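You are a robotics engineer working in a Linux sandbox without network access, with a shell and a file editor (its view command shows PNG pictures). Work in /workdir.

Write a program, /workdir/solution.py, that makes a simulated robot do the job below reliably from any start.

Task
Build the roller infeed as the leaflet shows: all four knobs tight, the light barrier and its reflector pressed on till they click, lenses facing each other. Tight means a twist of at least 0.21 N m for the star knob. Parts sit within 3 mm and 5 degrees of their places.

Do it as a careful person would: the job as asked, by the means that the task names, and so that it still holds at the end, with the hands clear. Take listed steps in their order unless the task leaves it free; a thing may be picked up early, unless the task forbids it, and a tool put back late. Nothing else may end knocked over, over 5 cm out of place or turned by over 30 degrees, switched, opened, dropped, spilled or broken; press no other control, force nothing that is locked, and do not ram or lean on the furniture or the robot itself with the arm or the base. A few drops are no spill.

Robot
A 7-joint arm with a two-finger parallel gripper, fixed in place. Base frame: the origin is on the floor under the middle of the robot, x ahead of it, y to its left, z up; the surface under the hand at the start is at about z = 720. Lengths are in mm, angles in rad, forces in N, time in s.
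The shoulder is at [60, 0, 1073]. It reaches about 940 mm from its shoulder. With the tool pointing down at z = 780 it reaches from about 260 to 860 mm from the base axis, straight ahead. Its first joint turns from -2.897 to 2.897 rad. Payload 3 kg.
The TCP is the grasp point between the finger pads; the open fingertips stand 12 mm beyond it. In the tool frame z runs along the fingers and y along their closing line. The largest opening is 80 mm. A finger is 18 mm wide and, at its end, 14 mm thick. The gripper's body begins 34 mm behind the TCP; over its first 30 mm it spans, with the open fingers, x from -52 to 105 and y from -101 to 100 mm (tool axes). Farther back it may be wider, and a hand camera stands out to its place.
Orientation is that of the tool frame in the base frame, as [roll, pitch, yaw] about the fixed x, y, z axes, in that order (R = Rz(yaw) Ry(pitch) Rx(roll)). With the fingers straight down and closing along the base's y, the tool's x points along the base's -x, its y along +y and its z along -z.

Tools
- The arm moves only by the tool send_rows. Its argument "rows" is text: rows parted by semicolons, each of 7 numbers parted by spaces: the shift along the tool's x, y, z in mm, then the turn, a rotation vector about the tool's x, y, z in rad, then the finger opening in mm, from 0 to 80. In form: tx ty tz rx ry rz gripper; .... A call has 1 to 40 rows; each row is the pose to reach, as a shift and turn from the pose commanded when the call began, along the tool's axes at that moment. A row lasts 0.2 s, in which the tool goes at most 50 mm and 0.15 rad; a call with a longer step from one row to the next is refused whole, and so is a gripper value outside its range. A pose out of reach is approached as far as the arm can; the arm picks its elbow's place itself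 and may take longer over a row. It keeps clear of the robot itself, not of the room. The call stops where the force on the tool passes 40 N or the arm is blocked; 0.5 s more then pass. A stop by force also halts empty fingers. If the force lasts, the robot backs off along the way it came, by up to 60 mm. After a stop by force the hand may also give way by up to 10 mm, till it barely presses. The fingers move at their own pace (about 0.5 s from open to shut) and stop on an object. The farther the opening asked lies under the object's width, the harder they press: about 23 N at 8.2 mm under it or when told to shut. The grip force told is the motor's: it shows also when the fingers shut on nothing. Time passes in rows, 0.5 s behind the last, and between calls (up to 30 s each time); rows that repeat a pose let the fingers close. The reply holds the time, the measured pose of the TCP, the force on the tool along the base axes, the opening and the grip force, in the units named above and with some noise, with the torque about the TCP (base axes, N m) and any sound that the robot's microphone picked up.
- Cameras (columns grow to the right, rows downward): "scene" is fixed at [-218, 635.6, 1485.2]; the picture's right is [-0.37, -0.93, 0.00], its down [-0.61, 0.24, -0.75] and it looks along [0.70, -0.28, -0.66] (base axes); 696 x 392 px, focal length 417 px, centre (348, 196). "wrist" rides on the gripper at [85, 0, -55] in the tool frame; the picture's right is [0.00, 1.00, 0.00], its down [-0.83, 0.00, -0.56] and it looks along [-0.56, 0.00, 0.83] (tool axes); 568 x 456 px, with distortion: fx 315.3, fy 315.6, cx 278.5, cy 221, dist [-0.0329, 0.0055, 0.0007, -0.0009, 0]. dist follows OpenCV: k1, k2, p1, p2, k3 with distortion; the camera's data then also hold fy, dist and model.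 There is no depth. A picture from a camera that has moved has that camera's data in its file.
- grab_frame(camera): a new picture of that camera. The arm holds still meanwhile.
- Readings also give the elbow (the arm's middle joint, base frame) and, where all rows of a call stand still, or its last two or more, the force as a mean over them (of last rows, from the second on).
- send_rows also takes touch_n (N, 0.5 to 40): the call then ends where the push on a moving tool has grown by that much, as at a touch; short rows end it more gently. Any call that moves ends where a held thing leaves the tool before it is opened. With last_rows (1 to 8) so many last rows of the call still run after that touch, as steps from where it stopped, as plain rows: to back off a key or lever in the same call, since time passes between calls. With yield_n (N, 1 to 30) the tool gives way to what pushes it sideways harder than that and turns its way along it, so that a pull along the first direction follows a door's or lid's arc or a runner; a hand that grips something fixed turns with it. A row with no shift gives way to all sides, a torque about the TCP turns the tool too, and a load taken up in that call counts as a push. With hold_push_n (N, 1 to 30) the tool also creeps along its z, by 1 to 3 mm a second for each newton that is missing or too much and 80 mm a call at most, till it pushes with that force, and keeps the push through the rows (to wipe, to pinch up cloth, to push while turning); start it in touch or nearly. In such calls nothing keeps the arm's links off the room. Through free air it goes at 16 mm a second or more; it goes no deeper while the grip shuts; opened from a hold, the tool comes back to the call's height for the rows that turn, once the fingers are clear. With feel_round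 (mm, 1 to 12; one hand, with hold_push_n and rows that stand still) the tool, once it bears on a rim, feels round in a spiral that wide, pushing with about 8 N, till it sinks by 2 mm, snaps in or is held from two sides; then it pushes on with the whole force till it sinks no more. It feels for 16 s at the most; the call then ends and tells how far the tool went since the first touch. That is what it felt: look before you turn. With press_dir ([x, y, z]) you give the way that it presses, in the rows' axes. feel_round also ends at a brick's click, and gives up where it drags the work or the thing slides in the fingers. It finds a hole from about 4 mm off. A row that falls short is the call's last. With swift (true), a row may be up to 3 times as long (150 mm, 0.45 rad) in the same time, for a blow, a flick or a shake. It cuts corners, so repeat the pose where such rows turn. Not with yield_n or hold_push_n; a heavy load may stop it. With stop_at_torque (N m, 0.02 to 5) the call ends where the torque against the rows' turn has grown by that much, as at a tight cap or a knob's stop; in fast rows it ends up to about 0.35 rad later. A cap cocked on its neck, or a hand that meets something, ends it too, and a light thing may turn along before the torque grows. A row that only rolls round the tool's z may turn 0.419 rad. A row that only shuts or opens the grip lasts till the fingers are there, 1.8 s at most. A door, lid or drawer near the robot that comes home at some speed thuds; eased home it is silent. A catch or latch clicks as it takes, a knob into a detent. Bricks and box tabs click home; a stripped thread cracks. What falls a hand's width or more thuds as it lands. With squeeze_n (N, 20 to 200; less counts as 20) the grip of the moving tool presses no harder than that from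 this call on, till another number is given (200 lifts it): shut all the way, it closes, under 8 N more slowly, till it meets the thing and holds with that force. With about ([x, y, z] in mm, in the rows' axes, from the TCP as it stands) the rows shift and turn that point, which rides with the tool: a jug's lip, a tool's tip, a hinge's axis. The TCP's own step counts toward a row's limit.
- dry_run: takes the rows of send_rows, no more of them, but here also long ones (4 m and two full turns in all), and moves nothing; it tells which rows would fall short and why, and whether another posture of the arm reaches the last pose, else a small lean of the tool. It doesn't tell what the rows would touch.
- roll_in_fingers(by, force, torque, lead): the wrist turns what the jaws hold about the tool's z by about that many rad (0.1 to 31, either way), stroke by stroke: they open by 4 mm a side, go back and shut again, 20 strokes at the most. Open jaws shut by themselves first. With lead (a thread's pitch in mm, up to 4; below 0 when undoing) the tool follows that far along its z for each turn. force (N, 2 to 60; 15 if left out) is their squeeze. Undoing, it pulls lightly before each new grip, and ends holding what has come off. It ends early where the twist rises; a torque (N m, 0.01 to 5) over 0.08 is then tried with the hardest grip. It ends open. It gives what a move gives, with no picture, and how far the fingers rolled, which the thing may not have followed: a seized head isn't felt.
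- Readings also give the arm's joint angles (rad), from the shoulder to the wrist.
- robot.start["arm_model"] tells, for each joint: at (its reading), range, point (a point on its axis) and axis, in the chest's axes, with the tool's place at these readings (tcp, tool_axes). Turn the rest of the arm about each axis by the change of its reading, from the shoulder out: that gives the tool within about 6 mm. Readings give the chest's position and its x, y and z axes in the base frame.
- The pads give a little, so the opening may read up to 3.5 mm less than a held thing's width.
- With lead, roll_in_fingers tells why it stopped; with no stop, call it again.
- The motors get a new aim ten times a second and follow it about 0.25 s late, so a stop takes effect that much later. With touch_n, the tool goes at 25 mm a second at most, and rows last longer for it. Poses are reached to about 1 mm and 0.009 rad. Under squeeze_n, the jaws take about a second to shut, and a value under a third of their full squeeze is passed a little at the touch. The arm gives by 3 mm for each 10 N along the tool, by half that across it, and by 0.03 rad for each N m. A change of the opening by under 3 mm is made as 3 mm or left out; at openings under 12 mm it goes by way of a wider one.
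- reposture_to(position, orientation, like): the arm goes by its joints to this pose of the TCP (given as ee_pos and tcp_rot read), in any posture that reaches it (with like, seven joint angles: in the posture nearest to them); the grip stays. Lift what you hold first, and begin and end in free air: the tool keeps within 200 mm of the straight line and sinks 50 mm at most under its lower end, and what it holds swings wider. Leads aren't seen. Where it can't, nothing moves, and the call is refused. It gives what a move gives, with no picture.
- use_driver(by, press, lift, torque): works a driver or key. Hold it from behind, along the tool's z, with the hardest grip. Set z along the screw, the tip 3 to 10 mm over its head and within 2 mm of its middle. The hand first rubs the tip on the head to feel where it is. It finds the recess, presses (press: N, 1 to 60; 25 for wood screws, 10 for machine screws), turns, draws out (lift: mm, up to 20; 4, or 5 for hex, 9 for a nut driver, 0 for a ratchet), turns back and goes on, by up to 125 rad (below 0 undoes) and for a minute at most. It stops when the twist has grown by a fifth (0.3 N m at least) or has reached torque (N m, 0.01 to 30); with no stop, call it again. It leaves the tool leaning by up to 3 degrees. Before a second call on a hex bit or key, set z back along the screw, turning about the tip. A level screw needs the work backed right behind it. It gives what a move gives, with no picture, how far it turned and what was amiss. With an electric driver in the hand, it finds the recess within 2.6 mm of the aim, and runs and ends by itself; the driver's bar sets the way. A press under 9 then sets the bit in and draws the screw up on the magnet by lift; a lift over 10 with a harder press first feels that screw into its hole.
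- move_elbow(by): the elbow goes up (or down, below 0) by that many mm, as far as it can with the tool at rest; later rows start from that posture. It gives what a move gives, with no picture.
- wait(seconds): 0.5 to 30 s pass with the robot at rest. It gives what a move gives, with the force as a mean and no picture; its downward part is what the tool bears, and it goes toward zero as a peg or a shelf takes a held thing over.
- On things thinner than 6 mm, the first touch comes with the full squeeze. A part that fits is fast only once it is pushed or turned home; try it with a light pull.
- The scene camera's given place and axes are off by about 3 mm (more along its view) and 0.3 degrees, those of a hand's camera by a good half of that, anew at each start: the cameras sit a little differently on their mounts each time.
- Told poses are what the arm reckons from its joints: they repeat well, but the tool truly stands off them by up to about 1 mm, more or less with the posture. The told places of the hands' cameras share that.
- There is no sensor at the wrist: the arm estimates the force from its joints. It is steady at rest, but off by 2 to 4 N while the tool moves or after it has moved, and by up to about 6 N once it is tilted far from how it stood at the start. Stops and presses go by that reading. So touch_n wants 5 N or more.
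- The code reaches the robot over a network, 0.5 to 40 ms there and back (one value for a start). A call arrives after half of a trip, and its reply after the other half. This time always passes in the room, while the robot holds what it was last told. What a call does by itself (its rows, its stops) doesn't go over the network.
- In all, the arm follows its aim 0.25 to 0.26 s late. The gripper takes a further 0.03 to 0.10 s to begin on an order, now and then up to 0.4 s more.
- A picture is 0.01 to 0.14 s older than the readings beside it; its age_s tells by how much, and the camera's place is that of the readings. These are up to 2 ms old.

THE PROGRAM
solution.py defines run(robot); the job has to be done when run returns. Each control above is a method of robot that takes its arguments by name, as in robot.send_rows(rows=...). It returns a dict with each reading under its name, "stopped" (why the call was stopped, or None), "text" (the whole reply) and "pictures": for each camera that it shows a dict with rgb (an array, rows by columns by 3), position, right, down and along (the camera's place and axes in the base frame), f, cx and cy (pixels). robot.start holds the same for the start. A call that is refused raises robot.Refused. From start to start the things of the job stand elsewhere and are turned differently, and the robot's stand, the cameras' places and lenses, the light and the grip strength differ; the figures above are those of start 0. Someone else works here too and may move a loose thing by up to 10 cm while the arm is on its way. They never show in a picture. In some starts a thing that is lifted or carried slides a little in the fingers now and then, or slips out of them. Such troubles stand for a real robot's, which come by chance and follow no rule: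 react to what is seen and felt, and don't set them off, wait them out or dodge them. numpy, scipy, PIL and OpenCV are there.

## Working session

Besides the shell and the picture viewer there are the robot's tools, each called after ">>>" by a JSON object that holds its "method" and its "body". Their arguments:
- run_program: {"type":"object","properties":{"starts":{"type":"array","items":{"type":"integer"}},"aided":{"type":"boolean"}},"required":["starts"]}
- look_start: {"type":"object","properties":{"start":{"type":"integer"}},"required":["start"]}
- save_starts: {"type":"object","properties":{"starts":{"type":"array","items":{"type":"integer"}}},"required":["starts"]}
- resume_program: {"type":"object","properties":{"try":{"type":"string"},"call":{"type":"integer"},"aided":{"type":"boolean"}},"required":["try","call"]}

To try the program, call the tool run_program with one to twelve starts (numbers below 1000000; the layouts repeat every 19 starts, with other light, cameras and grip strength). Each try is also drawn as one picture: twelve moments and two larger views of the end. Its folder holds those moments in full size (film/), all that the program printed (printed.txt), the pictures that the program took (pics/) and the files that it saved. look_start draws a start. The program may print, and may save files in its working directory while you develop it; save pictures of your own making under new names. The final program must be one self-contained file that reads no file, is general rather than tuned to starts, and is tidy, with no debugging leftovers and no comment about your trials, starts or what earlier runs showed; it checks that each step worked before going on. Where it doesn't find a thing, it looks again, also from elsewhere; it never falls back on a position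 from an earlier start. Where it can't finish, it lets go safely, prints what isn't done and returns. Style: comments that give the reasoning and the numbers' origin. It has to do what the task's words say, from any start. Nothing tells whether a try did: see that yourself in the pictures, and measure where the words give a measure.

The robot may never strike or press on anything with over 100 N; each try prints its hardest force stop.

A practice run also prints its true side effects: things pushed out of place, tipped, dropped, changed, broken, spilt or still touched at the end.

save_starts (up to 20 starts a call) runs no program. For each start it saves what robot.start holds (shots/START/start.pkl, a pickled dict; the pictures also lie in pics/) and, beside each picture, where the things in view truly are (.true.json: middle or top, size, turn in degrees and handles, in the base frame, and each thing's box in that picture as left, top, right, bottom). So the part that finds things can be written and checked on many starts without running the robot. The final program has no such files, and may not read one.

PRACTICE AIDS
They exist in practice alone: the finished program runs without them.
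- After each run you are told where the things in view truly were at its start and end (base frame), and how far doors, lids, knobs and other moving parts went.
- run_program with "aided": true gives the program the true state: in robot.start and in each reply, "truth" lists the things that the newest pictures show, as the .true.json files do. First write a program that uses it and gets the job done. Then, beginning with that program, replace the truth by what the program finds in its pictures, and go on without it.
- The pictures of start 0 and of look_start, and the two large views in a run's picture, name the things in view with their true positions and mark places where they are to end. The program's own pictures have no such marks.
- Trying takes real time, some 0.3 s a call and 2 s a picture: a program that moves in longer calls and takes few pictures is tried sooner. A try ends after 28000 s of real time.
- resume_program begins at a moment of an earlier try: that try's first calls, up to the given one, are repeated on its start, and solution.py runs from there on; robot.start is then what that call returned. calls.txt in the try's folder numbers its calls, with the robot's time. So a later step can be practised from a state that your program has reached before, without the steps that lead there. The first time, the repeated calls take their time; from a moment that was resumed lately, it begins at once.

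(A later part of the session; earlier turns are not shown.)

```bash
cd /workdir; cat src/30_vision.py src/35_search.py
```

```text
# ---------------------------------------------------------------------------
# Pictures: projection, colours, and fitting a shape's edges.
# ---------------------------------------------------------------------------

# Ranges of warmth, greenness and lightness (see hues), each taken from the bench top's. That
# cancels a camera's colour cast and exposure. Grey lies 0.3 below the bench in warmth.
COLOURS = {"bench": ((-0.13, 0.15), (-0.07, 0.07), (-0.9, 0.5)),
           "metal": ((-0.55, -0.2), (-0.12, 0.05), (-0.45, 9)),
           "black": ((-0.6, -0.06), (-0.15, 0.1), (-9, -0.45)),
           "green": ((-9, -0.12), (0.1, 9), (-9, 9)),
           "yellow": ((0.4, 9), (0.17, 9), (-9, 9)),
           "red": ((0.1, 9), (-9, -0.24), (-9, 9)),
           "blue": ((-9, -0.55), (-0.3, 0.12), (-9, 9))}


def hues(rgb):
    """Warmth, greenness and lightness. As logarithms, the first two don't change in a shadow."""
    red, green, blue = np.log(cv2.GaussianBlur(rgb, (0, 0), 0.8) + 4).transpose(2, 0, 1)
    return np.dstack([red - blue, green - (red + blue) / 2, (red + green + blue) / 3])


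class Camera:
    """What is learnt about a camera: how it truly sits on its mount, and how it shows the bench."""

    def __init__(self):
        self.mount, self.tint = np.eye(4), None

    def learn_tint(self, views):
        """The bench is the common colour that is 0.3 warmer than the common grey."""
        seen = np.concatenate([hues(v.rgb)[::3, ::3, :2].reshape(-1, 2) for v in views])
        counts, warmth = np.histogram(seen[np.abs(seen[:, 1]) < 0.12, 0], 150, (-0.5, 1))
        counts = ndimage.gaussian_filter1d(counts.astype(float), 3)
        self.tint = np.array([warmth[30 + np.argmax(counts[30:] * counts[:-30])], 0])
        for width in (0.12, 0.06, 0.04):
            self.tint = np.median(seen[(np.abs(seen - self.tint) < (0.08, width)).all(1)], axis=0)


def told_pose(picture):
    """The camera's pose as the robot tells it; its axes come rounded."""
    axes = np.c_[picture["right"], picture["down"], picture["along"]]
    return pose(picture["position"], Rotation.from_matrix(axes).as_matrix())


class View:
    """One picture with its camera's pose and lens, and the hand's pose when it was taken."""

    def __init__(self, picture, camera, tool=None, blinds=()):
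        self.rgb = np.asarray(picture["rgb"])[..., :3].astype(np.float32)
        self.size = np.array(self.rgb.shape[1::-1])
        self.focal = np.array([picture["f"], picture.get("fy", picture["f"])])
        self.centre = np.array([picture["cx"], picture["cy"]])
        self.dist = np.asarray(picture.get("dist", np.zeros(5)), float)
        self.told, self.camera, self.tool = told_pose(picture), camera, tool
        self.blinds = list(blinds)  # (shape, pose) of what rides in front of the lens
        red, green, blue = self.rgb.transpose(2, 0, 1)
        # Brightness and two colour differences: linear in the pixels, so blur doesn't move an edge.
        self.tones = np.dstack([(red + green + blue) / 3, red - blue, green - (red + blue) / 2])
        self.shades = {}

    @property
    def pose(self):
        return self.told @ self.camera.mount

    @property
    def eye(self):
        return self.pose[:3, 3]

    def project(self, points):
        """Pixels of points in the base frame (OpenCV's distortion model)."""
        local = apply(inverse(self.pose), points)
        depth = np.maximum(local[..., 2], 1e-3)
        x, y = (local[..., 0] / depth).clip(-2, 2), (local[..., 1] / depth).clip(-2, 2)
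        k1, k2, p1, p2, k3 = self.dist
        r2 = x * x + y * y
        gain = 1 + r2 * (k1 + r2 * (k2 + r2 * k3)) + 2 * (p1 * y + p2 * x)
        return np.stack([x * gain + p2 * r2, y * gain + p1 * r2], -1) * self.focal + self.centre

    def within(self, pixels, margin=3):
        return ((pixels >= margin) & (pixels <= self.size - 1 - margin)).all(-1)

    def hidden(self, points, others=()):
        hit = np.zeros(len(points), bool)
        for shape, T in [*self.blinds, *others]:
            back = inverse(T)
            hit |= shape.hides(apply(back, points), apply(back, self.eye))
        return hit

    def outline(self, *things):
        """The mask that these (shape, pose) fill."""
        mask = np.zeros(self.rgb.shape[:2], np.uint8)
        for shape, T in things:
            for prism in shape.solids:
                rims = self.project(apply(T, np.stack([prism.low, prism.high])))
                low, high = np.round(rims * 8).astype(np.int32)
                walls = np.stack([low, np.roll(low, -1, 0), np.roll(high, -1, 0), high], 1)
                for face in (low, high, *walls):
                    cv2.fillPoly(mask, [face], 1, shift=3)
        return mask

    def clear(self, others=()):
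        """The mask of what is neither a finger nor one of these things."""
        return 1 - cv2.dilate(self.outline(*self.blinds, *others), np.ones((5, 5), np.uint8))

    def shade(self, colour):
        """For each pixel, from 0 to 1, how well it has this colour."""
        if colour not in self.shades:
            seen = hues(self.rgb) - np.r_[self.camera.tint, 0].astype(np.float32)
            bench = (np.abs(seen[..., :2]) < (0.08, 0.04)).all(2)
            seen[..., 2] -= np.median(seen[..., 2][bench] if bench.mean() > 0.01 else seen[..., 2])
            low, high = np.float32(COLOURS[colour]).T
            room = np.minimum(seen - low, high - seen) / np.float32([0.08, 0.04, 0.2])
            self.shades[colour] = (0.5 + room.min(2)).clip(0, 1)
        return self.shades[colour]

    def solid(self, colour):
        """Like shade, but a sensor's housing is taken as a whole, with its lens."""
        shade = self.shade(colour)
        if colour in ("red", "blue"):
            shade = shade.copy()
            for rim in cv2.findContours(np.uint8(shade > 0.5), cv2.RETR_EXTERNAL, cv2.CHAIN_APPROX_SIMPLE)[0]:
                cv2.fillConvexPoly(shade, cv2.convexHull(rim), 1)
        return shade


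def sample(image, pixels):
    """Bilinear values of an image at an array of pixel positions."""
    grid = np.asarray(pixels, np.float32)
    flat = grid.reshape(-1, 2)
    rows = np.resize(flat, (-(-len(flat) // 512), 512, 2))  # remap limits a row's length
    values = cv2.remap(image, rows[..., 0], rows[..., 1], cv2.INTER_LINEAR,
                       borderMode=cv2.BORDER_REPLICATE)
    return values.reshape(-1, *image.shape[2:])[:len(flat)].reshape(*grid.shape[:-1], *image.shape[2:])


def edge_matches(view, shape, T, reach, others=(), by_colour=False):
    """Searches across each visible edge of the shape for that edge in the picture.

    Returns the shape's points, the pixels found for them, the edges' normals in the picture,
    and how many points were tried.
    """
    eye = apply(inverse(T), view.eye)
    mm_per_pixel = max(np.linalg.norm(eye - shape.middle), 60) / view.focal[0]
    points, run, out = shape.edge_points(eye, 4 * mm_per_pixel)
    world = apply(T, points)
    pixels = view.project(world)
    keep = view.within(pixels, reach + 3)
    keep[keep] = ~view.hidden(apply(T, points + 0.6 * out)[keep], others)
    points, run, out, pixels = points[keep], run[keep], out[keep], pixels[keep]
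    if not len(points):
        return points, pixels, pixels, 0
    along = unit(view.project(apply(T, points + 0.1 * run)) - pixels)
    normal = along[:, ::-1] * [1, -1]
    outward = ((view.project(apply(T, points + 0.1 * out)) - pixels) * normal).sum(1)
    normal *= np.where(outward < 0, -1, 1)[:, None]
    steps = np.arange(-reach - 3, reach + 3.01, 0.5)
    grid = (pixels[:, None, None] + steps[None, :, None, None] * normal[:, None, None]
            + np.array([-1.0, 0, 1])[None, None, :, None] * along[:, None, None])
    if by_colour:
        # Only the outer outline counts: there the part's colour ends.
        rim = sample(view.outline((shape, T)).astype(np.float32), pixels + 2.5 * normal) < 0.3
        total = np.cumsum(sample(view.solid(shape.colour), grid).mean(2), axis=1)
        strength = (2 * total[:, 5:-7] - total[:, :-12] - total[:, 10:-2]) / 5 * rim[:, None]
        least, tried = 0.3, int(rim.sum())
    else:
        profile = sample(view.tones, grid).mean(2)
        strength = np.linalg.norm(profile[:, 8:-4] - profile[:, 4:-8], axis=2)
        least, tried = 6.0, len(points)  # grain leaves about 2 grey levels here
    steps = steps[6:-6]
    peak = np.zeros(strength.shape, bool)
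    peak[:, 1:-1] = (strength[:, 1:-1] >= strength[:, :-2]) & (strength[:, 1:-1] > strength[:, 2:])
    best = (strength * peak * np.exp(-0.5 * (steps / reach) ** 2)).argmax(1).clip(1, len(steps) - 2)
    row = np.arange(len(best))
    before, top, after = (strength[row, best + k] for k in (-1, 0, 1))
    offset = steps[best] + 0.25 * (after - before) / np.maximum(2 * top - before - after, 1e-6)
    good = peak[row, best] & (top > least)
    return points[good], (pixels + offset[:, None] * normal)[good], normal[good], tried


def settle(residuals, start, spread, scale):
    """Robust Gauss-Newton: least pixel residuals, with each unknown held to 0 +- its spread.

    Errors along one edge go together, so a point counts as if it were good to only 1 px.
    """
    x, spread = np.array(start, float), np.asarray(spread, float)
    probes = np.diag(np.minimum(spread, 1) * 1e-3)
    for _ in range(4):
        r = residuals(x)
        J = np.stack([(residuals(x + h) - r) / h.sum() for h in probes], 1)
        weight = 1 / (1 + (r / scale) ** 2) ** 2
        normal = J.T @ (J * weight[:, None]) + np.diag(spread ** -2)
        x -= np.linalg.solve(normal, J.T @ (weight * r) + x / spread ** 2)
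    return x


def misses(view, T, matches):
    points, pixels, normal, _ = matches
    return ((view.project(apply(T, points)) - pixels) * normal).sum(1)


# The rounds of a fit: how many pixels each searches across an edge, and whether by colour alone.
COARSE = ((16, True), (10, True), (5, True), (3, False), (2, False), (2, False))
FINE = ((6, False), (4, False), (3, False), (2, False), (2, False))
WIDE = ((10, False), *FINE)
Fit = collections.namedtuple("Fit", "pose share count")


def fit(views, shape, T, spread, pivot=None, rounds=COARSE, others=()):
    """Fits a shape's pose to pictures, from the guess T.

    `spread` says how far the guess may be off (3 shifts, 3 turns) in the axes of `pivot`, by
    default the base's axes at the part's middle. Returns the pose, the share of the visible
    edge points that then lie on an edge of the picture, and their number.
    """
    pivot = shift(*apply(T, shape.middle)) if pivot is None else pivot
    rest, x = inverse(pivot) @ T, np.zeros(6)
    views = [v for v in views if v.within(v.project(apply(T, shape.probes[1]))).any()]
    if not views:
        return Fit(T, 0.0, 0)

    def placed(x):
        return pivot @ nudge(x) @ rest

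    for reach, by_colour in rounds:
        found = [edge_matches(v, shape, placed(x), reach, others, by_colour) for v in views]

        def residuals(x):
            return np.concatenate([misses(v, placed(x), m) for v, m in zip(views, found)])

        x = settle(residuals, x, spread, 0.6 * reach)
    on_edge, tried = int((np.abs(residuals(x)) < 0.9).sum()), sum(m[3] for m in found)
    return Fit(placed(x), on_edge / max(tried, 1), on_edge)


# ---------------------------------------------------------------------------
# Searching for a part whose pose isn't known.
# ---------------------------------------------------------------------------

class Volume:
    """A box of cells over the bench, each with the share of the views that show a colour there.

    Things already known say nothing, for or against, about the cells in line with them.
    """

    def __init__(self, views, colour, region, cell, known=()):
        self.origin, size = region
        self.cell, self.corner = cell, np.array([-size[0] / 2, -size[1] / 2, cell / 2])
        self.count = (np.array(size) // cell).astype(int)
        points = apply(self.origin, self.corner + cell * np.indices(self.count).reshape(3, -1).T)
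        votes, voters = np.zeros((2, len(points)))
        for view in views:
            pixels = view.project(points)
            inside = view.within(pixels)
            if inside.any():
                clear = view.clear(known).astype(np.float32)
                seen = sample(np.dstack([view.solid(colour) * clear, clear]), pixels[inside])
                votes[inside] += seen[:, 0]
                voters[inside] += seen[:, 1]
        # A cell that no view shows counts as half filled.
        self.filled = (((votes + 0.1) / (voters + 0.2)) ** 2).reshape(self.count)

    def peaks(self, height, most):
        """Places at that height which are fuller than their surroundings."""
        layer = self.filled[..., int(min(height // self.cell, self.count[2] - 1))]
        spot = ndimage.gaussian_filter(layer, 6 / self.cell) - ndimage.gaussian_filter(layer, 22 / self.cell)
        found = np.argwhere((spot == ndimage.maximum_filter(spot, 5)) & (spot > 0.08))
        found = found[np.argsort(-spot[tuple(found.T)])[:most]]
        return np.c_[self.corner[:2] + self.cell * found, np.full(len(found), height)]

    def score(self, shape, axes, middles):
        """How full each pose of the shape is, less how full the shell round it is.

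        The shell counts half, as the cells behind a part look full too.
        """
        means = []
        for probes in shape.probes:
            points = (probes - shape.middle) @ axes.transpose(0, 2, 1) + middles[:, None]
            index = np.rint((points - self.corner) / self.cell).astype(int).clip(0, self.count - 1)
            filled = self.filled[index[..., 0], index[..., 1], index[..., 2]]
            means.append(np.where(points[..., 2] > -2, filled, 0).mean(1))
        return means[0] - means[1] / 2

    def search(self, shape, rests, anchor=None):
        """Likely (score, pose) of a shape, the best first: lying in one of these ways or, with none, anyhow.

        Its anchor is tried on every peak at many turns. The best turn of each sector then climbs
        by steps along and about the shape's own axes.
        """
        lever = shape.middle - (shape.probes[0].mean(0) if anchor is None else anchor)
        if rests:
            yaws = Rotation.from_rotvec(np.outer(np.radians(np.arange(0, 360, 7.5)), Z)).as_matrix()
            tries = [((yaws @ rest[:3, :3]).reshape(8, -1, 3, 3), place) for rest in rests
                     for place in self.peaks(apply(rest, shape.middle - lever)[2], 40)]
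        else:
            jitter = Rotation.from_rotvec(np.random.default_rng(0).uniform(-0.7, 0.7, (16, 3))).as_matrix()
            sectors = Rotation.create_group("O").as_matrix()[:, None] @ jitter
            tries = [(sectors, place) for height in range(10, self.cell * self.count[2], 12)
                     for place in self.peaks(height, 5)]
        if not tries:
            return []
        axes, middles = [], []
        for sectors, place in tries:
            turns = sectors.reshape(-1, 3, 3)
            scores = self.score(shape, turns, place + turns @ lever).reshape(len(sectors), -1)
            axes += list(sectors[np.arange(len(sectors)), scores.argmax(1)])
            middles += [place] * len(sectors)
        axes = np.array(axes)
        middles = middles + axes @ lever
        scores = self.score(shape, axes, middles)
        for size in np.geomspace(max(shape.radius / 3, 8), 1.5, 10):
            for move in np.r_[np.eye(6), -np.eye(6)] * size:
                shifts, turns = axes @ move[:3], axes @ move[3:] / shape.radius
                if rests:
                    shifts, turns = shifts * (X + Y), turns * Z
                k = np.flatnonzero(np.linalg.norm(shifts + turns * shape.radius, axis=1) > size / 2)
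                if len(k):
                    tried = Rotation.from_rotvec(turns[k]).as_matrix() @ axes[k], middles[k] + shifts[k]
                    new = self.score(shape, *tried)
                    up = new > scores[k]
                    axes[k[up]], middles[k[up]], scores[k[up]] = tried[0][up], tried[1][up], new[up]
            keep = np.argsort(-scores)[:max(len(scores) * 2 // 3, 250)]
            axes, middles, scores = axes[keep], middles[keep], scores[keep]
        return [(score, self.origin @ pose(middle - turned @ shape.middle, turned))
                for score, turned, middle in zip(scores, axes, middles) if score > 0.25]


def rivals(shape, scored, places, ways):
    """Sorts poses into groups that claim the same place, each with its few different attitudes."""
    groups, tops = [], []
    for score, T in scored:
        k = next((k for k, group in enumerate(groups) if shape.overlaps(T, shape, group[0])), None)
        if k is None and len(groups) < places:
            groups.append([T])
            tops.append(score)
        elif k is not None and len(groups[k]) < ways and score > 0.65 * tops[k]:
            moved = [shift(*apply(U, shape.middle) - apply(T, shape.middle)) @ T for U in groups[k]]
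            if all(shape.apart(M, U) > min(0.09 * shape.radius, 4.5) for M, U in zip(moved, groups[k])):
                groups[k].append(T)
    return groups


LYING = (8, 8, 2, 0.01, 0.01, 0.3)  # how far a guess may be off for a part on the bench
ANYHOW = (8, 8, 8, 0.3, 0.3, 0.3)
# True fits put 0.7 to 1.0 of their edge points on an edge; look-alikes reach about 0.6.
GOOD, SURE = 0.55, 0.7


def locate(views, kind, region, known, most, anyhow=False):
    """Up to so many poses of parts of this kind in the region, other than the known things."""
    shape = kind.shape
    volume = Volume(views, shape.colour, region, 3 if anyhow else 4, known)
    found = []
    for group in rivals(shape, volume.search(shape, None if anyhow else kind.looks), most + 3, 12 if anyhow else 6):
        fits = [fit(views, shape, T, ANYHOW if anyhow else LYING, others=known) for T in group]
        fits = [f for f in fits if f.share > GOOD and f.count > 40 and coloured(views, shape, f.pose, known) > 0.5
                and not any(shape.overlaps(f.pose, *thing) for thing in known)]
        if fits:
            found.append(max(fits, key=lambda f: f.share))
        if sum(f.share > SURE for f in distinct(shape, found)) >= most:
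            break
    return distinct(shape, found)[:most]


def distinct(shape, fits):
    """The fits, the best first, without those that overlap a better one."""
    kept = []
    for f in sorted(fits, key=lambda f: -f.share):
        if not any(shape.overlaps(f.pose, shape, other.pose) for other in kept):
            kept.append(f)
    return kept


def coloured(views, shape, T, others=()):
    """The share of the shape's visible bulk that has its colour in the pictures."""
    points, seen = apply(T, shape.probes[0]), [np.zeros(1)]
    for view in views:
        pixels = view.project(points)
        shown = view.within(pixels) & ~view.hidden(points, others)
        if shown.any():
            seen.append(sample(view.solid(shape.colour), pixels[shown]))
    return np.concatenate(seen).mean()


def locate_frame(views, region, cell):
    """The frame's best fit, or None. Its two ends differ only in the notches, so both are tried."""
    poses = Volume(views, FRAME.colour, region, cell).search(FRAME, [np.eye(4)], anchor=np.array([0, 74, 30]))

    def best(guesses):
        return max((fit(views, FRAME, T, (15, 15, 1, 0.003, 0.003, 0.1), rounds=WIDE) for T in guesses),
                   key=lambda f: f.share * np.sqrt(f.count))

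    if not poses:
        return None
    rough = best(T for group in rivals(FRAME, poses, 4, 3) for T in group).pose
    found = best(rough @ shift(x) @ turn(Z * a) for x in np.arange(-60, 61, 15) for a in (0, HALF))
    return found if found.share > GOOD and found.count > 60 else None


def calibrate(views, camera, frame):
    """Finds how the camera sits on its mount, together with the frame's pose, from views all round.

    The spreads are the task's: 3 mm and 0.3 degrees for a camera, 1 mm for the arm's height.
    """
    def placed(x):
        camera.mount = nudge(x[6:])
        return frame @ nudge(x[:6])

    x = np.zeros(12)
    for reach in (10, 6, 4, 2, 2):
        T = placed(x)
        found = [edge_matches(v, FRAME, T, reach) for v in views]

        def residuals(x):
            T = placed(x)
            return np.concatenate([misses(v, T, m) for v, m in zip(views, found)])

        x = settle(residuals, x, (5, 5, 1, 0.003, 0.003, 0.02, 3, 3, 3, 0.005, 0.005, 0.005), 0.6 * reach)
    return placed(x)


def patch(view, T, centre, a, b, others):
    """Pixels of a small rectangle on a part's face, or None if the face is turned away or hidden."""
    steps = np.linspace(-1, 1, 5)
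    points = apply(T, [centre + i * a + j * b for i in steps for j in steps])
    outward = T[:3, :3] @ unit(np.cross(a, b))
    pixels = view.project(points)
    facing = outward @ unit(view.eye - points[12])
    if facing > 0.35 and view.within(pixels).all() and not view.hidden(points + outward, others).any():
        return pixels
    return None


def marks_agree(view, kind, T, others):
    """Whether a picture bears out that a sensor's lens and socket are where this pose has them.

    The lens is the one spot that lacks the housing's colour. The socket is a shaded pit in its end.
    """
    depth, height = kind.shape.corners[:, 1:].max(0)
    for side, z in itertools.product((1, -1), (LENS_HEIGHT, height - LENS_HEIGHT)):
        pixels = patch(view, T, np.array([0, side * depth, z]), 4 * Z * side, 5 * X, others)
        if pixels is not None:
            if (sample(view.shade(kind.shape.colour), pixels).mean() < 0.5) != (side > 0 and z == LENS_HEIGHT):
                return False
    for side, z in ((-1, 0), (1, height)):
        parts = [patch(view, T, np.array([0, y, z]), 3.5 * X * side, w * Y, others)
                 for y, w in ((0, 1.5), (depth - 2.2, 0.6), (2.2 - depth, 0.6))]
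        if all(p is not None for p in parts):
            middle, *rim = (np.log(sample(view.rgb.max(2), p).mean() + 4) for p in parts)
            if (abs(middle - np.mean(rim)) > 0.12) != (side < 0):
                return False
    return True
```

```bash
cd /workdir; cat src/38_relief.py src/40_arm.py src/45_plan.py src/50_bench.py
```

```text
# ---------------------------------------------------------------------------
# What stands in the way: heights over the bench, on a grid in the base frame.
# ---------------------------------------------------------------------------

CELL = 2.0
GRID_CORNER, GRID_SIZE = np.array([-500.0, -1100.0]), (800, 1100)  # covers all that the arm reaches
GRID = GRID_CORNER + CELL * np.indices(GRID_SIZE, np.float32).transpose(1, 2, 0)
# The leaflets are tents of card. Stereo shows them leaning back by 31 degrees, 262 mm high.
LEAFLET_SLOPE, TALLEST = np.tan(np.radians(59)), 280.0


def cells(points):
    index = np.rint((points[..., :2] - GRID_CORNER) / CELL).astype(int).clip(0, np.array(GRID_SIZE) - 1)
    return index[..., 0], index[..., 1]


def grown(grid, by):
    size = 2 * int(round(by / CELL)) + 1
    form = cv2.MORPH_ELLIPSE if size < 30 else cv2.MORPH_RECT  # wide ellipses are slow
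    return cv2.dilate(grid, cv2.getStructuringElement(form, (size, size)))


def stereo(left, right, known):
    """Points on whatever has texture and isn't known, from two views side by side."""
    width, height = left.size
    focal, base = left.focal[0], right.eye - left.eye
    down = unit(np.cross(left.pose[:3, 2], base))
    u, v = np.meshgrid(np.arange(width), np.arange(height))
    rays = np.dstack([(u - width / 2) / focal, (v - height / 2) / focal, np.ones(u.shape)]) @ np.array(
        [unit(base), down, np.cross(unit(base), down)])
    greys, usable = [], []
    for view in (left, right):
        pixels = view.project(view.eye + 100 * rays)
        greys.append(sample(cv2.GaussianBlur(view.tones[..., 0], (0, 0), 0.7), pixels).astype(np.uint8))
        usable.append(view.within(pixels) & (sample(cv2.erode(view.clear(known), np.ones((11, 11))), pixels) > 0))
    matcher = cv2.StereoSGBM_create(0, 64, 7, P1=200, P2=1600, disp12MaxDiff=1, uniquenessRatio=15,
                                    speckleWindowSize=150, speckleRange=1, mode=cv2.STEREO_SGBM_MODE_HH)
    padded = [cv2.copyMakeBorder(grey, 0, 0, 64, 0, cv2.BORDER_REPLICATE) for grey in greys]
    disparity = matcher.compute(*padded)[:, 64:] / 16
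    textured = np.abs(cv2.Sobel(greys[0], cv2.CV_32F, 1, 0)) / 8 > 3  # grey levels a pixel: over the grain
    good = (disparity > 5) & textured & usable[0] & usable[1][v, (u - disparity).astype(int).clip(0, width - 1)]
    return left.eye + rays[good] * (focal * np.linalg.norm(base) / disparity[good])[:, None]


def bench_behind(views, points, known=(), inset=1):
    """For each point, in how many views the bench's colour, or a known thing, shows there."""
    count = np.zeros(len(points), int)
    for view in views:
        mask = (np.uint8(view.shade("bench") > 0.5) | view.outline(*known)) & view.clear()
        pixels = view.project(points)
        inside = view.within(pixels)
        if inside.any():
            count[inside] += sample(cv2.erode(mask, np.ones((2 * inset + 1,) * 2)), pixels[inside]) > 0
    return count


def leaflet_heights(points, bare):
    """Heights of the leaflets, of which stereo gives only the print.

    Each is the best vote for a foot line. It runs on till the bench shows bare, and what lies
    behind its ridge counts as just as high.
    """
    heights = np.zeros(GRID_SIZE, np.float32)
    points = points[(points[:, 2] > TABLE + 60) & (points[:, 2] < TABLE + TALLEST)][::3]
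    while len(points) > 100:
        back = (points[:, 2] - TABLE) / LEAFLET_SLOPE
        votes = []
        for angle in np.radians(np.arange(360)):
            way = np.array([np.cos(angle), np.sin(angle)])
            counts, edges = np.histogram(points[:, :2] @ way - back, 400, (0, 1600))
            counts = np.convolve(counts, [1, 2, 1], "same") / 2
            votes.append((counts.max(), edges[counts.argmax()] + 2, way))
        count, foot, way = max(votes, key=lambda vote: vote[0])
        if count < 100:
            break
        along = np.array([-way[1], way[0]])
        off, at = np.abs(points[:, :2] @ way - back - foot), points[:, :2] @ along
        line = np.median(at[off < 6]) + np.arange(-450, 451, CELL)
        open_bench = bare[cells(line[:, None] * along + (foot + 25) * way)]
        low = line[(line < line[225]) & open_bench].max(initial=line[0])
        high = line[(line > line[225]) & open_bench].min(initial=line[-1])
        ramp = ((GRID @ way - foot) * LEAFLET_SLOPE).clip(0, TALLEST)
        heights = np.maximum(heights, ramp * (np.abs(GRID @ along - (low + high) / 2) < (high - low) / 2))
        points = points[(off > 25) | (np.abs(at - (low + high) / 2) > (high - low) / 2 + 25) & (off > 6)]
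    return heights.astype(np.float32)


def clutter_heights(points):
    """Heights of the other things. A true surface gives several points in each 10 mm cube."""
    points = points[(points[:, 2] > TABLE + 20) & (points[:, 2] < TABLE + TALLEST)]
    _, cube, count = np.unique(points // 10, axis=0, return_inverse=True, return_counts=True)
    points = points[count[cube] >= 6]
    heights = np.zeros(GRID_SIZE, np.float32)
    np.maximum.at(heights, cells(points), points[:, 2] - TABLE)
    return heights


# ---------------------------------------------------------------------------
# The hand and the arm.
# ---------------------------------------------------------------------------

class Setback(Exception):
    """A step went wrong in a way that a new look and a new try may mend."""


@functools.cache
def fingers(gap, margin=0):
    """Both fingers in the tool's axes, fattened by a margin. They flare toward the body."""
    inner, outer, half = gap / 2 - margin / 2, gap / 2 + 14 + margin, 9.5 + margin
    side = np.array([(inner, 12.5), (outer, 12.5), (outer, -8), (outer + 12, -25), (outer + 12, -40),
                     (inner + 8, -40), (inner + 8, -22), (inner, -11)])
    return Shape("black", Prism(side, -half, half, "x"), Prism(side * [-1, 1], -half, half, "x"))


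# The body, its plug, the camera on its bracket, and the arm's last link. The outer sizes are the
# task's; the rest is measured from the hand's outline in the scene camera.
BODY = Shape("metal", box(-22, 22, -101, 101, -60, -34), box(-32, 32, -101, 101, -100, -50),
             box(-52, -22, -17, 17, -84, -48),
             Prism([(-84, 20), (-64, 20), (-64, 75), (-52, 97), (-72, 109), (-88, 90)], -26, 26, "y"),
             Prism(circle(55, facets=12), -260, -100))
LINK_RADIUS = 60.0  # of the wrist and the forearm
# Headings are counted from the radial direction. The last joint is at mid-range at this one.
MID_HEADING = 0.785


def down(heading, lean=0.0):
    """The tool pointing down with its camera behind it, then leaned toward the heading."""
    return turn(Z * heading) @ turn(-Y * lean) @ pose(axes=np.diag([-1.0, 1, -1]))


def radial(point):
    return bearing(np.asarray(point)[:3] - SHOULDER)


def polar(T):
    """A tool pose as radius, bearing, height, tilt (two) and heading.

    Straight lines in these numbers go round the robot, and never through the last joint's stop.
    """
    way = radial(T[:3, 3])
    local = turn(-Z * way) @ pose(axes=T[:3, :3])
    tilt = unit(np.cross(-Z, local[:3, 2])) * angle_between(-Z, local[:3, 2])
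    heading = wrap(bearing(-(turn(-tilt) @ local)[:3, 0]) - MID_HEADING) + MID_HEADING
    return np.array([np.linalg.norm((T[:3, 3] - SHOULDER)[:2]), way, T[2, 3], *tilt[:2], heading])


def from_polar(numbers):
    radius, way, height, tilt_x, tilt_y, heading = numbers
    return (shift(*SHOULDER[:2], height) @ turn(Z * way) @ shift(radius) @ turn([tilt_x, tilt_y, 0])
            @ down(heading))


def sweep(start, goal, mm, rad):
    """Poses from start to goal, both included, about so far apart."""
    a, b = polar(start), polar(goal)
    step = b - a
    length = np.linalg.norm([step[0], step[1] * max(a[0], b[0]), step[2]])
    count = int(max(length / mm, (np.linalg.norm(step[3:]) + abs(step[1])) / rad)) + 1
    return [from_polar(numbers) for numbers in np.linspace(a, b, count + 1)]


def divided(poses, mm, rad):
    """The way through these poses in even rows of at most that length, without the first pose."""
    steps = [six_of(inverse(a) @ b) for a, b in zip(poses, poses[1:])]
    ends = np.cumsum([0, *(max(np.linalg.norm(s[:3]) / mm, np.linalg.norm(s[3:]) / rad, 1e-6) for s in steps)])
    rows = []
    for at in spaced(0, ends[-1], 1)[1:]:
        k = min(np.searchsorted(ends, at), len(steps)) - 1
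        rows.append(poses[k] @ nudge(steps[k] * (at - ends[k]) / (ends[k + 1] - ends[k])))
    return rows


class Linkage:
    """The arm's joints, to tell beforehand where a way leads them."""

    def __init__(self, start):
        model = start["arm_model"]
        chest = pose(start["chest position"], np.transpose(start["chest axes"]))
        self.points, self.axes = apply(chest, model["point"]), unit(model["axis"]) @ chest[:3, :3].T
        self.at, self.range = np.array(model["at"]), np.array(model["range"])
        self.range[3, 0] = 0.47  # the elbow is stretched here, as its links are cranked
        self.tool = chest @ pose(model["tcp"], Rotation.from_matrix(np.transpose(model["tool_axes"])).as_matrix())

    def place(self, joints):
        """The tool's pose, and a point on each joint's axis and its direction."""
        T, lines = np.eye(4), []
        turns = Rotation.from_rotvec(self.axes * (joints - self.at)[:, None]).as_matrix()
        for turned, point, axis in zip(turns, self.points, self.axes):
            lines.append((apply(T, point), T[:3, :3] @ axis))
            T = T @ pose(point - turned @ point, turned)
        return T @ self.tool, *map(np.array, zip(*lines))

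    def track(self, joints, poses, margin):
        """The joints at the last pose, or None if one comes within the margin of its limit.

        Like the robot, it takes the least change of the joints for each step.
        """
        for goal in [*poses, poses[-1], poses[-1]]:
            tool, points, axes = self.place(joints)
            J = np.c_[np.cross(axes, tool[:3, 3] - points) / 1000, axes].T
            miss = np.r_[(goal[:3, 3] - tool[:3, 3]) / 1000, turn_of(goal @ inverse(tool))]
            joints = joints + J.T @ np.linalg.solve(J @ J.T + 1e-5 * np.eye(6), miss)
            if (joints < self.range[:, 0] + margin).any() or (joints > self.range[:, 1] - margin).any():
                return None
        return joints if np.linalg.norm(miss) < 0.002 else None

    def posture(self, tool):
        """The joints for this pose with the elbow up, or None if the arm can't keep it with ease."""
        joints = np.array([radial(tool[:3, 3]), 0.4, 0, 1.9, 0, HALF - 2.3, -polar(tool)[5]])
        return self.track(joints, sweep(self.place(joints)[0], tool, 60, 0.2), 0.15)

    def wrist(self, joints):
        """Middles of balls that cover the wrist, with its bulge to the left, and the forearm."""
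        _, points, axes = self.place(joints)
        return np.r_[[points[5] + 65 * axes[5]], np.linspace(points[5], points[3], 6)]


class Arm:
    """Moves the robot through poses, and keeps its last readings."""

    def __init__(self, robot):
        self.robot, self.linkage = robot, Linkage(robot.start)
        self.note(robot.start)
        self.aim, self.opening = self.tool, 80.0
        self.camera = inverse(self.tool) @ told_pose(robot.start["pictures"]["wrist"])

    def note(self, reply):
        self.reply, self.gap, self.joints = reply, reply["finger_gap"], np.array(reply["joint angles"])
        self.tool = pose(reply["ee_pos"], Rotation.from_euler("xyz", reply["tcp_rot"]).as_matrix())

    def do(self, control, **arguments):
        """A control after which the robot aims at where it stands. Returns the reply's text."""
        self.note(control(**arguments))
        self.aim = self.tool
        return self.reply["text"]

    def follow(self, poses, **options):
        """One row for each pose. Returns whether a touch that was asked for ended them."""
        for first in range(0, len(poses), 40):
            batch = poses[first:first + 40]
            rows = ";".join(" ".join(f"{n:.4f}" for n in (*six_of(inverse(self.aim) @ T), self.opening))
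                            for T in batch)
            text = self.do(self.robot.send_rows, rows=rows, **options)
            stopped = self.reply["stopped"] or ""
            if "left the tool" in stopped:
                raise Setback("the part slipped out of the fingers")
            if "as was asked" in stopped:
                return True
            if "hold_push_n" not in options:
                if stopped or "out of reach" in text:
                    raise Setback(stopped or "out of reach")
                self.aim = batch[-1]
        return False

    def line(self, goal, mm=20, **options):
        """Straight to a pose. The last row is repeated, as the arm follows late."""
        return self.follow([*divided([self.aim, goal], mm, 0.13), goal], **options)

    def set_jaws(self, opening, **options):
        self.opening = opening
        self.follow([self.aim] * 3, **options)

    def reaches(self, poses):
        return self.linkage.track(self.joints, poses, 0.04) is not None

    def raise_elbow(self):
        self.do(self.robot.move_elbow, by=200)


# ---------------------------------------------------------------------------
# Planning: where the hand has room, how to hold a part, and where to set it down for a new hold.
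# ---------------------------------------------------------------------------

class Relief:
    """The heights of the fixed things and of some (shape, pose), and the room that they leave."""

    def __init__(self, fixed, things, linkage):
        self.linkage, self.tight = linkage, fixed.copy()
        for shape, T in things:
            points = apply(T, shape.skin(1.4))
            np.maximum.at(self.tight, cells(points), points[:, 2] - TABLE)
        self.roomy, self.wide = grown(self.tight, 8), grown(self.tight, LINK_RADIUS)

    @staticmethod
    def room(heights, points):
        return (points[:, 2] - TABLE - heights[cells(points)]).min()

    def body_room(self, tool):
        return self.room(self.roomy, apply(tool, BODY.skin(10)))

    def finger_room(self, tool, gap, margin):
        return self.room(self.tight, apply(tool, fingers(round(gap), margin).skin(3)))

    def admits(self, tool):
        """Whether the arm reaches this pose, with room for all but the fingers."""
        joints = self.linkage.posture(tool) if self.body_room(tool) > 5 else None
        return joints is not None and self.room(self.wide, self.linkage.wrist(joints)) > LINK_RADIUS

    def way(self, start, goal, gap, load):
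        """Poses from start to goal, raised over what lies between. `load` is held: points in the tool's axes."""
        points = np.vstack([BODY.skin(10), fingers(round(gap), 2).skin(6), load])
        poses = sweep(start, goal, 10, 0.06)
        need = np.array([15 - self.room(self.roomy, apply(T, points)) for T in poses]).clip(0)
        apart = np.abs(np.subtract.outer(*[np.arange(len(poses))] * 2))
        lift = (need - 8 * (apart - 3).clip(0)).max(1)  # ramps, level for 3 steps since rows cut corners
        return [start, *(shift(z=up) @ T for up, T in zip(lift, poses)), goal]


Hold = collections.namedtuple("Hold", "pose width cost")  # the tool's pose in the part's axes
# One carry: the openings to take the part and to let it go, and its pose then.
Move = collections.namedtuple("Move", "hold take goal leave seated")
HOVER = 35.0  # the hand comes and goes along its z for this far
# How much wider than the part the jaws open, and the margin asked for round the fingers then.
# The last is for the rollers, whose gaps are barely wider than a finger.
SLACKS = ((16, 2), (10, 0), (6, -3))
MOST_LEAN = 1.1  # beyond it the hand's plug comes down on the bench


@functools.cache
def holds_of(kind):
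    """Every pinch, from both sides, at every 15 degrees about its closing line, and at every depth."""
    holds = []
    for pinch, side, step in itertools.product(kind.pinches, (1, -1), range(24)):
        y, z = side * pinch.across, X if abs(pinch.across[2]) > 0.9 else -Z
        T = pose(pinch.point, np.c_[np.cross(y, z), y, z]) @ turn(Y * step * HALF / 12)
        holds += [Hold(T @ shift(z=-short), pinch.width, pinch.cost + short / 8)
                  for short in range(pinch.short, 13, 2)]
    return holds


@functools.cache
def clears_part(kind, index):
    """Whether the open hand keeps off the part that it is to hold."""
    hold = holds_of(kind)[index]
    points = apply(inverse(hold.pose), kind.shape.skin(6))
    return min(BODY.distance(points).min() - 3, fingers(round(hold.width) + 5).distance(points).min()) > 0


class Planner:
    """Finds the next carry that brings one part nearer to its seat."""

    def __init__(self, kind, relief, spots, seats):
        self.kind, self.relief, self.spots, self.seats = kind, relief, spots, seats
        self.holds = holds_of(kind)
        self.poses = np.array([hold.pose for hold in self.holds])

    def costs(self, T, most_lean):
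        """For each hold, what it costs with the part at T; infinite where the bench is in the way."""
        tools = T @ self.poses
        up, height = tools[:, 2, :3], tools[:, 2, 3] - TABLE
        lean, slant = np.arccos(-up[:, 2].clip(-1, 1)), np.abs(up[:, 1])
        tips = height + 12.5 * up[:, 2] - 9 * np.abs(up[:, 0]) - 30 * slant
        body = height + (up @ BODY.corners.T).min(1)
        fine = (lean < most_lean) & (slant < 0.5) & (tips > 2.4) & (body > 6)
        return np.where(fine, [hold.cost / 2 for hold in self.holds] + 1.5 * lean + 3 * slant, np.inf)

    def opening(self, T, hold):
        """The widest opening with which the hand can come to the part at T, or None."""
        tool = T @ hold.pose
        back = tool @ shift(z=-HOVER)
        for slack, margin in SLACKS:
            gap = min(hold.width + slack, 80)
            if min(self.relief.finger_room(U, gap, margin) for U in (tool, back)) > 0.5:
                return gap if self.relief.body_room(back) > 5 and self.relief.admits(tool) else None
        return None

    def options(self, T, goals, most_lean):
        """(hold, opening, goal) for the holds that can take the part at T, the cheapest first."""
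        costs = self.costs(T, MOST_LEAN) + np.array([self.costs(goal, most_lean) for goal in goals])
        openings = {}
        for flat in np.argsort(costs, axis=None, kind="stable")[:np.isfinite(costs).sum()]:
            k, index = divmod(flat, len(self.holds))
            if index not in openings:
                openings[index] = clears_part(self.kind, index) and self.opening(T, self.holds[index])
            if openings[index]:
                yield self.holds[index], openings[index], goals[k]

    def stopovers(self, T, rest, hold):
        """Poses on free spots in which the part rests that way: the nearest and least turned first."""
        yaw = bearing((T @ hold.pose)[:3, 1]) - bearing((rest @ hold.pose)[:3, 1])
        near = self.spots[np.argsort(np.linalg.norm(self.spots - T[:2, 3], axis=1))[:40]]
        for spot, swing in itertools.product(near, sorted(np.radians(np.arange(-150, 181, 30)), key=abs)):
            U = shift(*spot, TABLE) @ turn(Z * (yaw + swing)) @ rest
            if not self.relief.roomy[cells(apply(U, self.kind.shape.skin(6)))].any():
                yield U

    def plan(self, T, stops):
        """The first carry of a way to the seat with so many stopovers, or None."""
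        if stops == 0:
            for hold, take, goal in self.options(T, self.seats, self.kind.lean):
                if leave := self.opening(goal, hold):
                    return Move(hold, take, goal, leave, True)
            return None
        rests = {tuple((rest.pose @ twin)[2].round(2)): shift(z=TABLE) @ rest.pose @ twin
                 for rest in self.kind.rests if rest.stops < stops for twin in self.kind.twins}
        for hold, take, rest in itertools.islice(self.options(T, list(rests.values()), MOST_LEAN), 8):
            free = ((U, self.opening(U, hold)) for U in self.stopovers(T, shift(z=-TABLE) @ rest, hold))
            for goal, leave in itertools.islice(((U, gap) for U, gap in free if gap), 24):
                if self.plan(goal, stops - 1):
                    return Move(hold, take, goal, leave, False)
        return None


# ---------------------------------------------------------------------------
# The bench: what is known to be where, and the looks that find it out.
# ---------------------------------------------------------------------------

class Part:
    """A loose part. A sensor's pose may be turned the wrong way until its marks have been read."""

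    def __init__(self, kind, T):
        self.kind, self.pose, self.way_known = kind, kind.snapped(T)[0], not kind.alike[len(kind.twins):]

    @property
    def middle(self):
        return apply(self.pose, self.kind.shape.middle)


class Bench:
    def __init__(self, robot):
        self.robot, self.arm, self.camera = robot, Arm(robot), Camera()
        self.frame = None
        self.loose, self.mounted = [], []  # parts; seats
        self.fixed = np.full(GRID_SIZE, TALLEST, np.float32)  # nothing is free before it is seen
        self.bare = np.zeros(GRID_SIZE, bool)

    def things(self, but=None):
        """(shape, pose) of all that is known, but for one part."""
        if self.frame is None:
            return []
        return [(FRAME, self.frame), *((s.kind.shape, self.frame @ s.pose) for s in self.mounted),
                *((p.kind.shape, p.pose) for p in self.loose if p is not but)]

    def relief(self, but=None):
        return Relief(self.fixed, self.things(but), self.arm.linkage)

    def spots(self):
        """Places 30 mm apart with bare bench all round."""
        return GRID[::15, ::15][grown(np.uint8(~self.bare), 26)[::15, ::15] == 0]

    def travel(self, goal, part=None, held=None):
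        """Goes to a pose over all that is in the way; carrying a part that sits so in the tool's axes."""
        arm = self.arm
        load = np.zeros((0, 3)) if part is None else apply(held, part.kind.shape.skin(6))
        way = self.relief(part).way(arm.aim, goal, max(arm.gap, 0 if part else arm.opening), load)
        rows = [*divided(way, 20 if part else 40, 0.12), goal]
        if not arm.reaches(rows):
            arm.raise_elbow()
            if not arm.reaches(rows):
                raise Setback("the arm doesn't reach along that way")
        arm.follow(rows)

    def look(self):
        arm = self.arm
        picture = self.robot.grab_frame(camera="wrist")["pictures"]["wrist"]
        return View(picture, self.camera, arm.tool, [(fingers(round(arm.gap), 2), arm.tool)])

    def look_at(self, point, distance, pitch, heading=None):
        """A view of a point, as nearly as there is room from this distance, slant and heading."""
        arm, relief = self.arm, self.relief()
        heading = radial(point) if heading is None else heading
        changes = itertools.product(np.arange(-6, 6) * HALF / 6, (0, 0.2, -0.2, 0.4, -0.4, 0.6), (1, 1.25, 1.6, 2))
        for swing, tip, factor in sorted(changes, key=lambda c: abs(c[0]) + 2 * abs(c[1]) + 2 * c[2]):
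            axes = down(heading + swing, pitch + tip - angle_between(arm.camera[:3, 2], Z))
            camera = axes @ arm.camera
            tool = shift(*(point - factor * distance * camera[:3, 2] - camera[:3, 3])) @ axes
            if relief.finger_room(tool, arm.opening, 2) > 20 and relief.body_room(tool) > 20 and relief.admits(tool):
                self.travel(tool)
                return self.look()
        raise Setback("no room to look from")

    def find_frame(self):
        """Finds the frame roughly. The arm may hide it from the scene camera, so it steps aside."""
        pictures = self.robot.start["pictures"]
        for way in (None, 0.0, -1.2, 1.2, -0.6, 0.6):
            if way is not None:
                self.travel(from_polar([480, way, TABLE + 360, 0, 0, 0]))
                pictures = self.robot.grab_frame(camera="scene")["pictures"]
            view = View(pictures["scene"], Camera())
            view.camera.learn_tint([view])
            if found := locate_frame([view], (shift(300, 0, TABLE), (1300, 1900, 56)), 7):
                self.frame = found.pose
                return
        raise Setback("the frame isn't to be seen")

    def facing(self):
        """The frame's place on the bench, with y away from the robot."""
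        T = level(self.frame)
        return T if T[:3, 1] @ (T[:3, 3] - SHOULDER) > 0 else T @ turn(HALF * Z)

    def survey(self):
        """Pairs of views of the bench round the frame: a far row, which shows the leaflets, and a near one."""
        self.arm.opening, T, pairs = 80, self.facing(), []
        columns = np.linspace(-400, 400, 5) * (1 if apply(inverse(T), self.arm.tool[:3, 3])[0] < 0 else -1)
        for x, y, distance, pitch in [*((x, 150, 480, 0.55) for x in columns),
                                      *((x, -140, 410, 0.15) for x in columns[::-1])]:
            left = self.look_at(apply(T, [x, y, 0]), distance, pitch)
            # A slanting step, since stereo is blind to lines along it and print runs level.
            self.arm.line(shift(*left.told[:3, :3] @ [24, -20, 0]) @ self.arm.aim, 40)
            pairs.append((left, self.look()))
        return pairs

    def map_fixed(self, pairs):
        """Maps all that isn't a known thing, and where the bench is bare."""
        views, known = [left for left, _ in pairs], self.things()
        points = np.vstack([stereo(left, right, known) for left, right in pairs])
        points = points[points[:, 2] > TABLE + 15]
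        points = points[bench_behind(views, points, known, 3) == 0]
        floor = np.c_[GRID.reshape(-1, 2), np.full(GRID[..., 0].size, TABLE)]
        self.bare = (bench_behind(views, floor, known) > 1).reshape(GRID_SIZE)
        leaflets, clutter = leaflet_heights(points, self.bare), clutter_heights(points)
        self.fixed = np.where(grown(leaflets, 60) > 0, leaflets, clutter)

    def explore(self):
        """Finds the frame, calibrates the wrist camera on it, and finds the parts."""
        self.find_frame()
        pairs = self.survey()
        views = [left for left, _ in pairs]
        self.camera.learn_tint(views)
        found = locate_frame(views, (self.facing(), (700, 600, 55)), 5)
        if not found:
            raise Setback("the frame isn't where the scene camera showed it")
        self.frame = found.pose
        self.map_fixed(pairs)
        middle = self.facing()[:3, 3]
        around = [self.look_at(middle, 260, 0.55, radial(middle) + swing) for swing in (-1.57, 0, 1.57, 3.0)]
        self.frame = calibrate(around + views, self.camera, self.frame)
        self.find_missing(views)
        self.map_fixed(pairs)

    def missing(self, kind):
        return kind.count - sum(thing.kind is kind for thing in [*self.loose, *self.mounted])

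    def find_missing(self, views):
        for kind in KINDS:
            if self.missing(kind):
                region = (self.facing() @ shift(40, -30), (1150, 720, 72))
                self.loose += [Part(kind, f.pose) for f in locate(views, kind, region, self.things(), self.missing(kind))]
```

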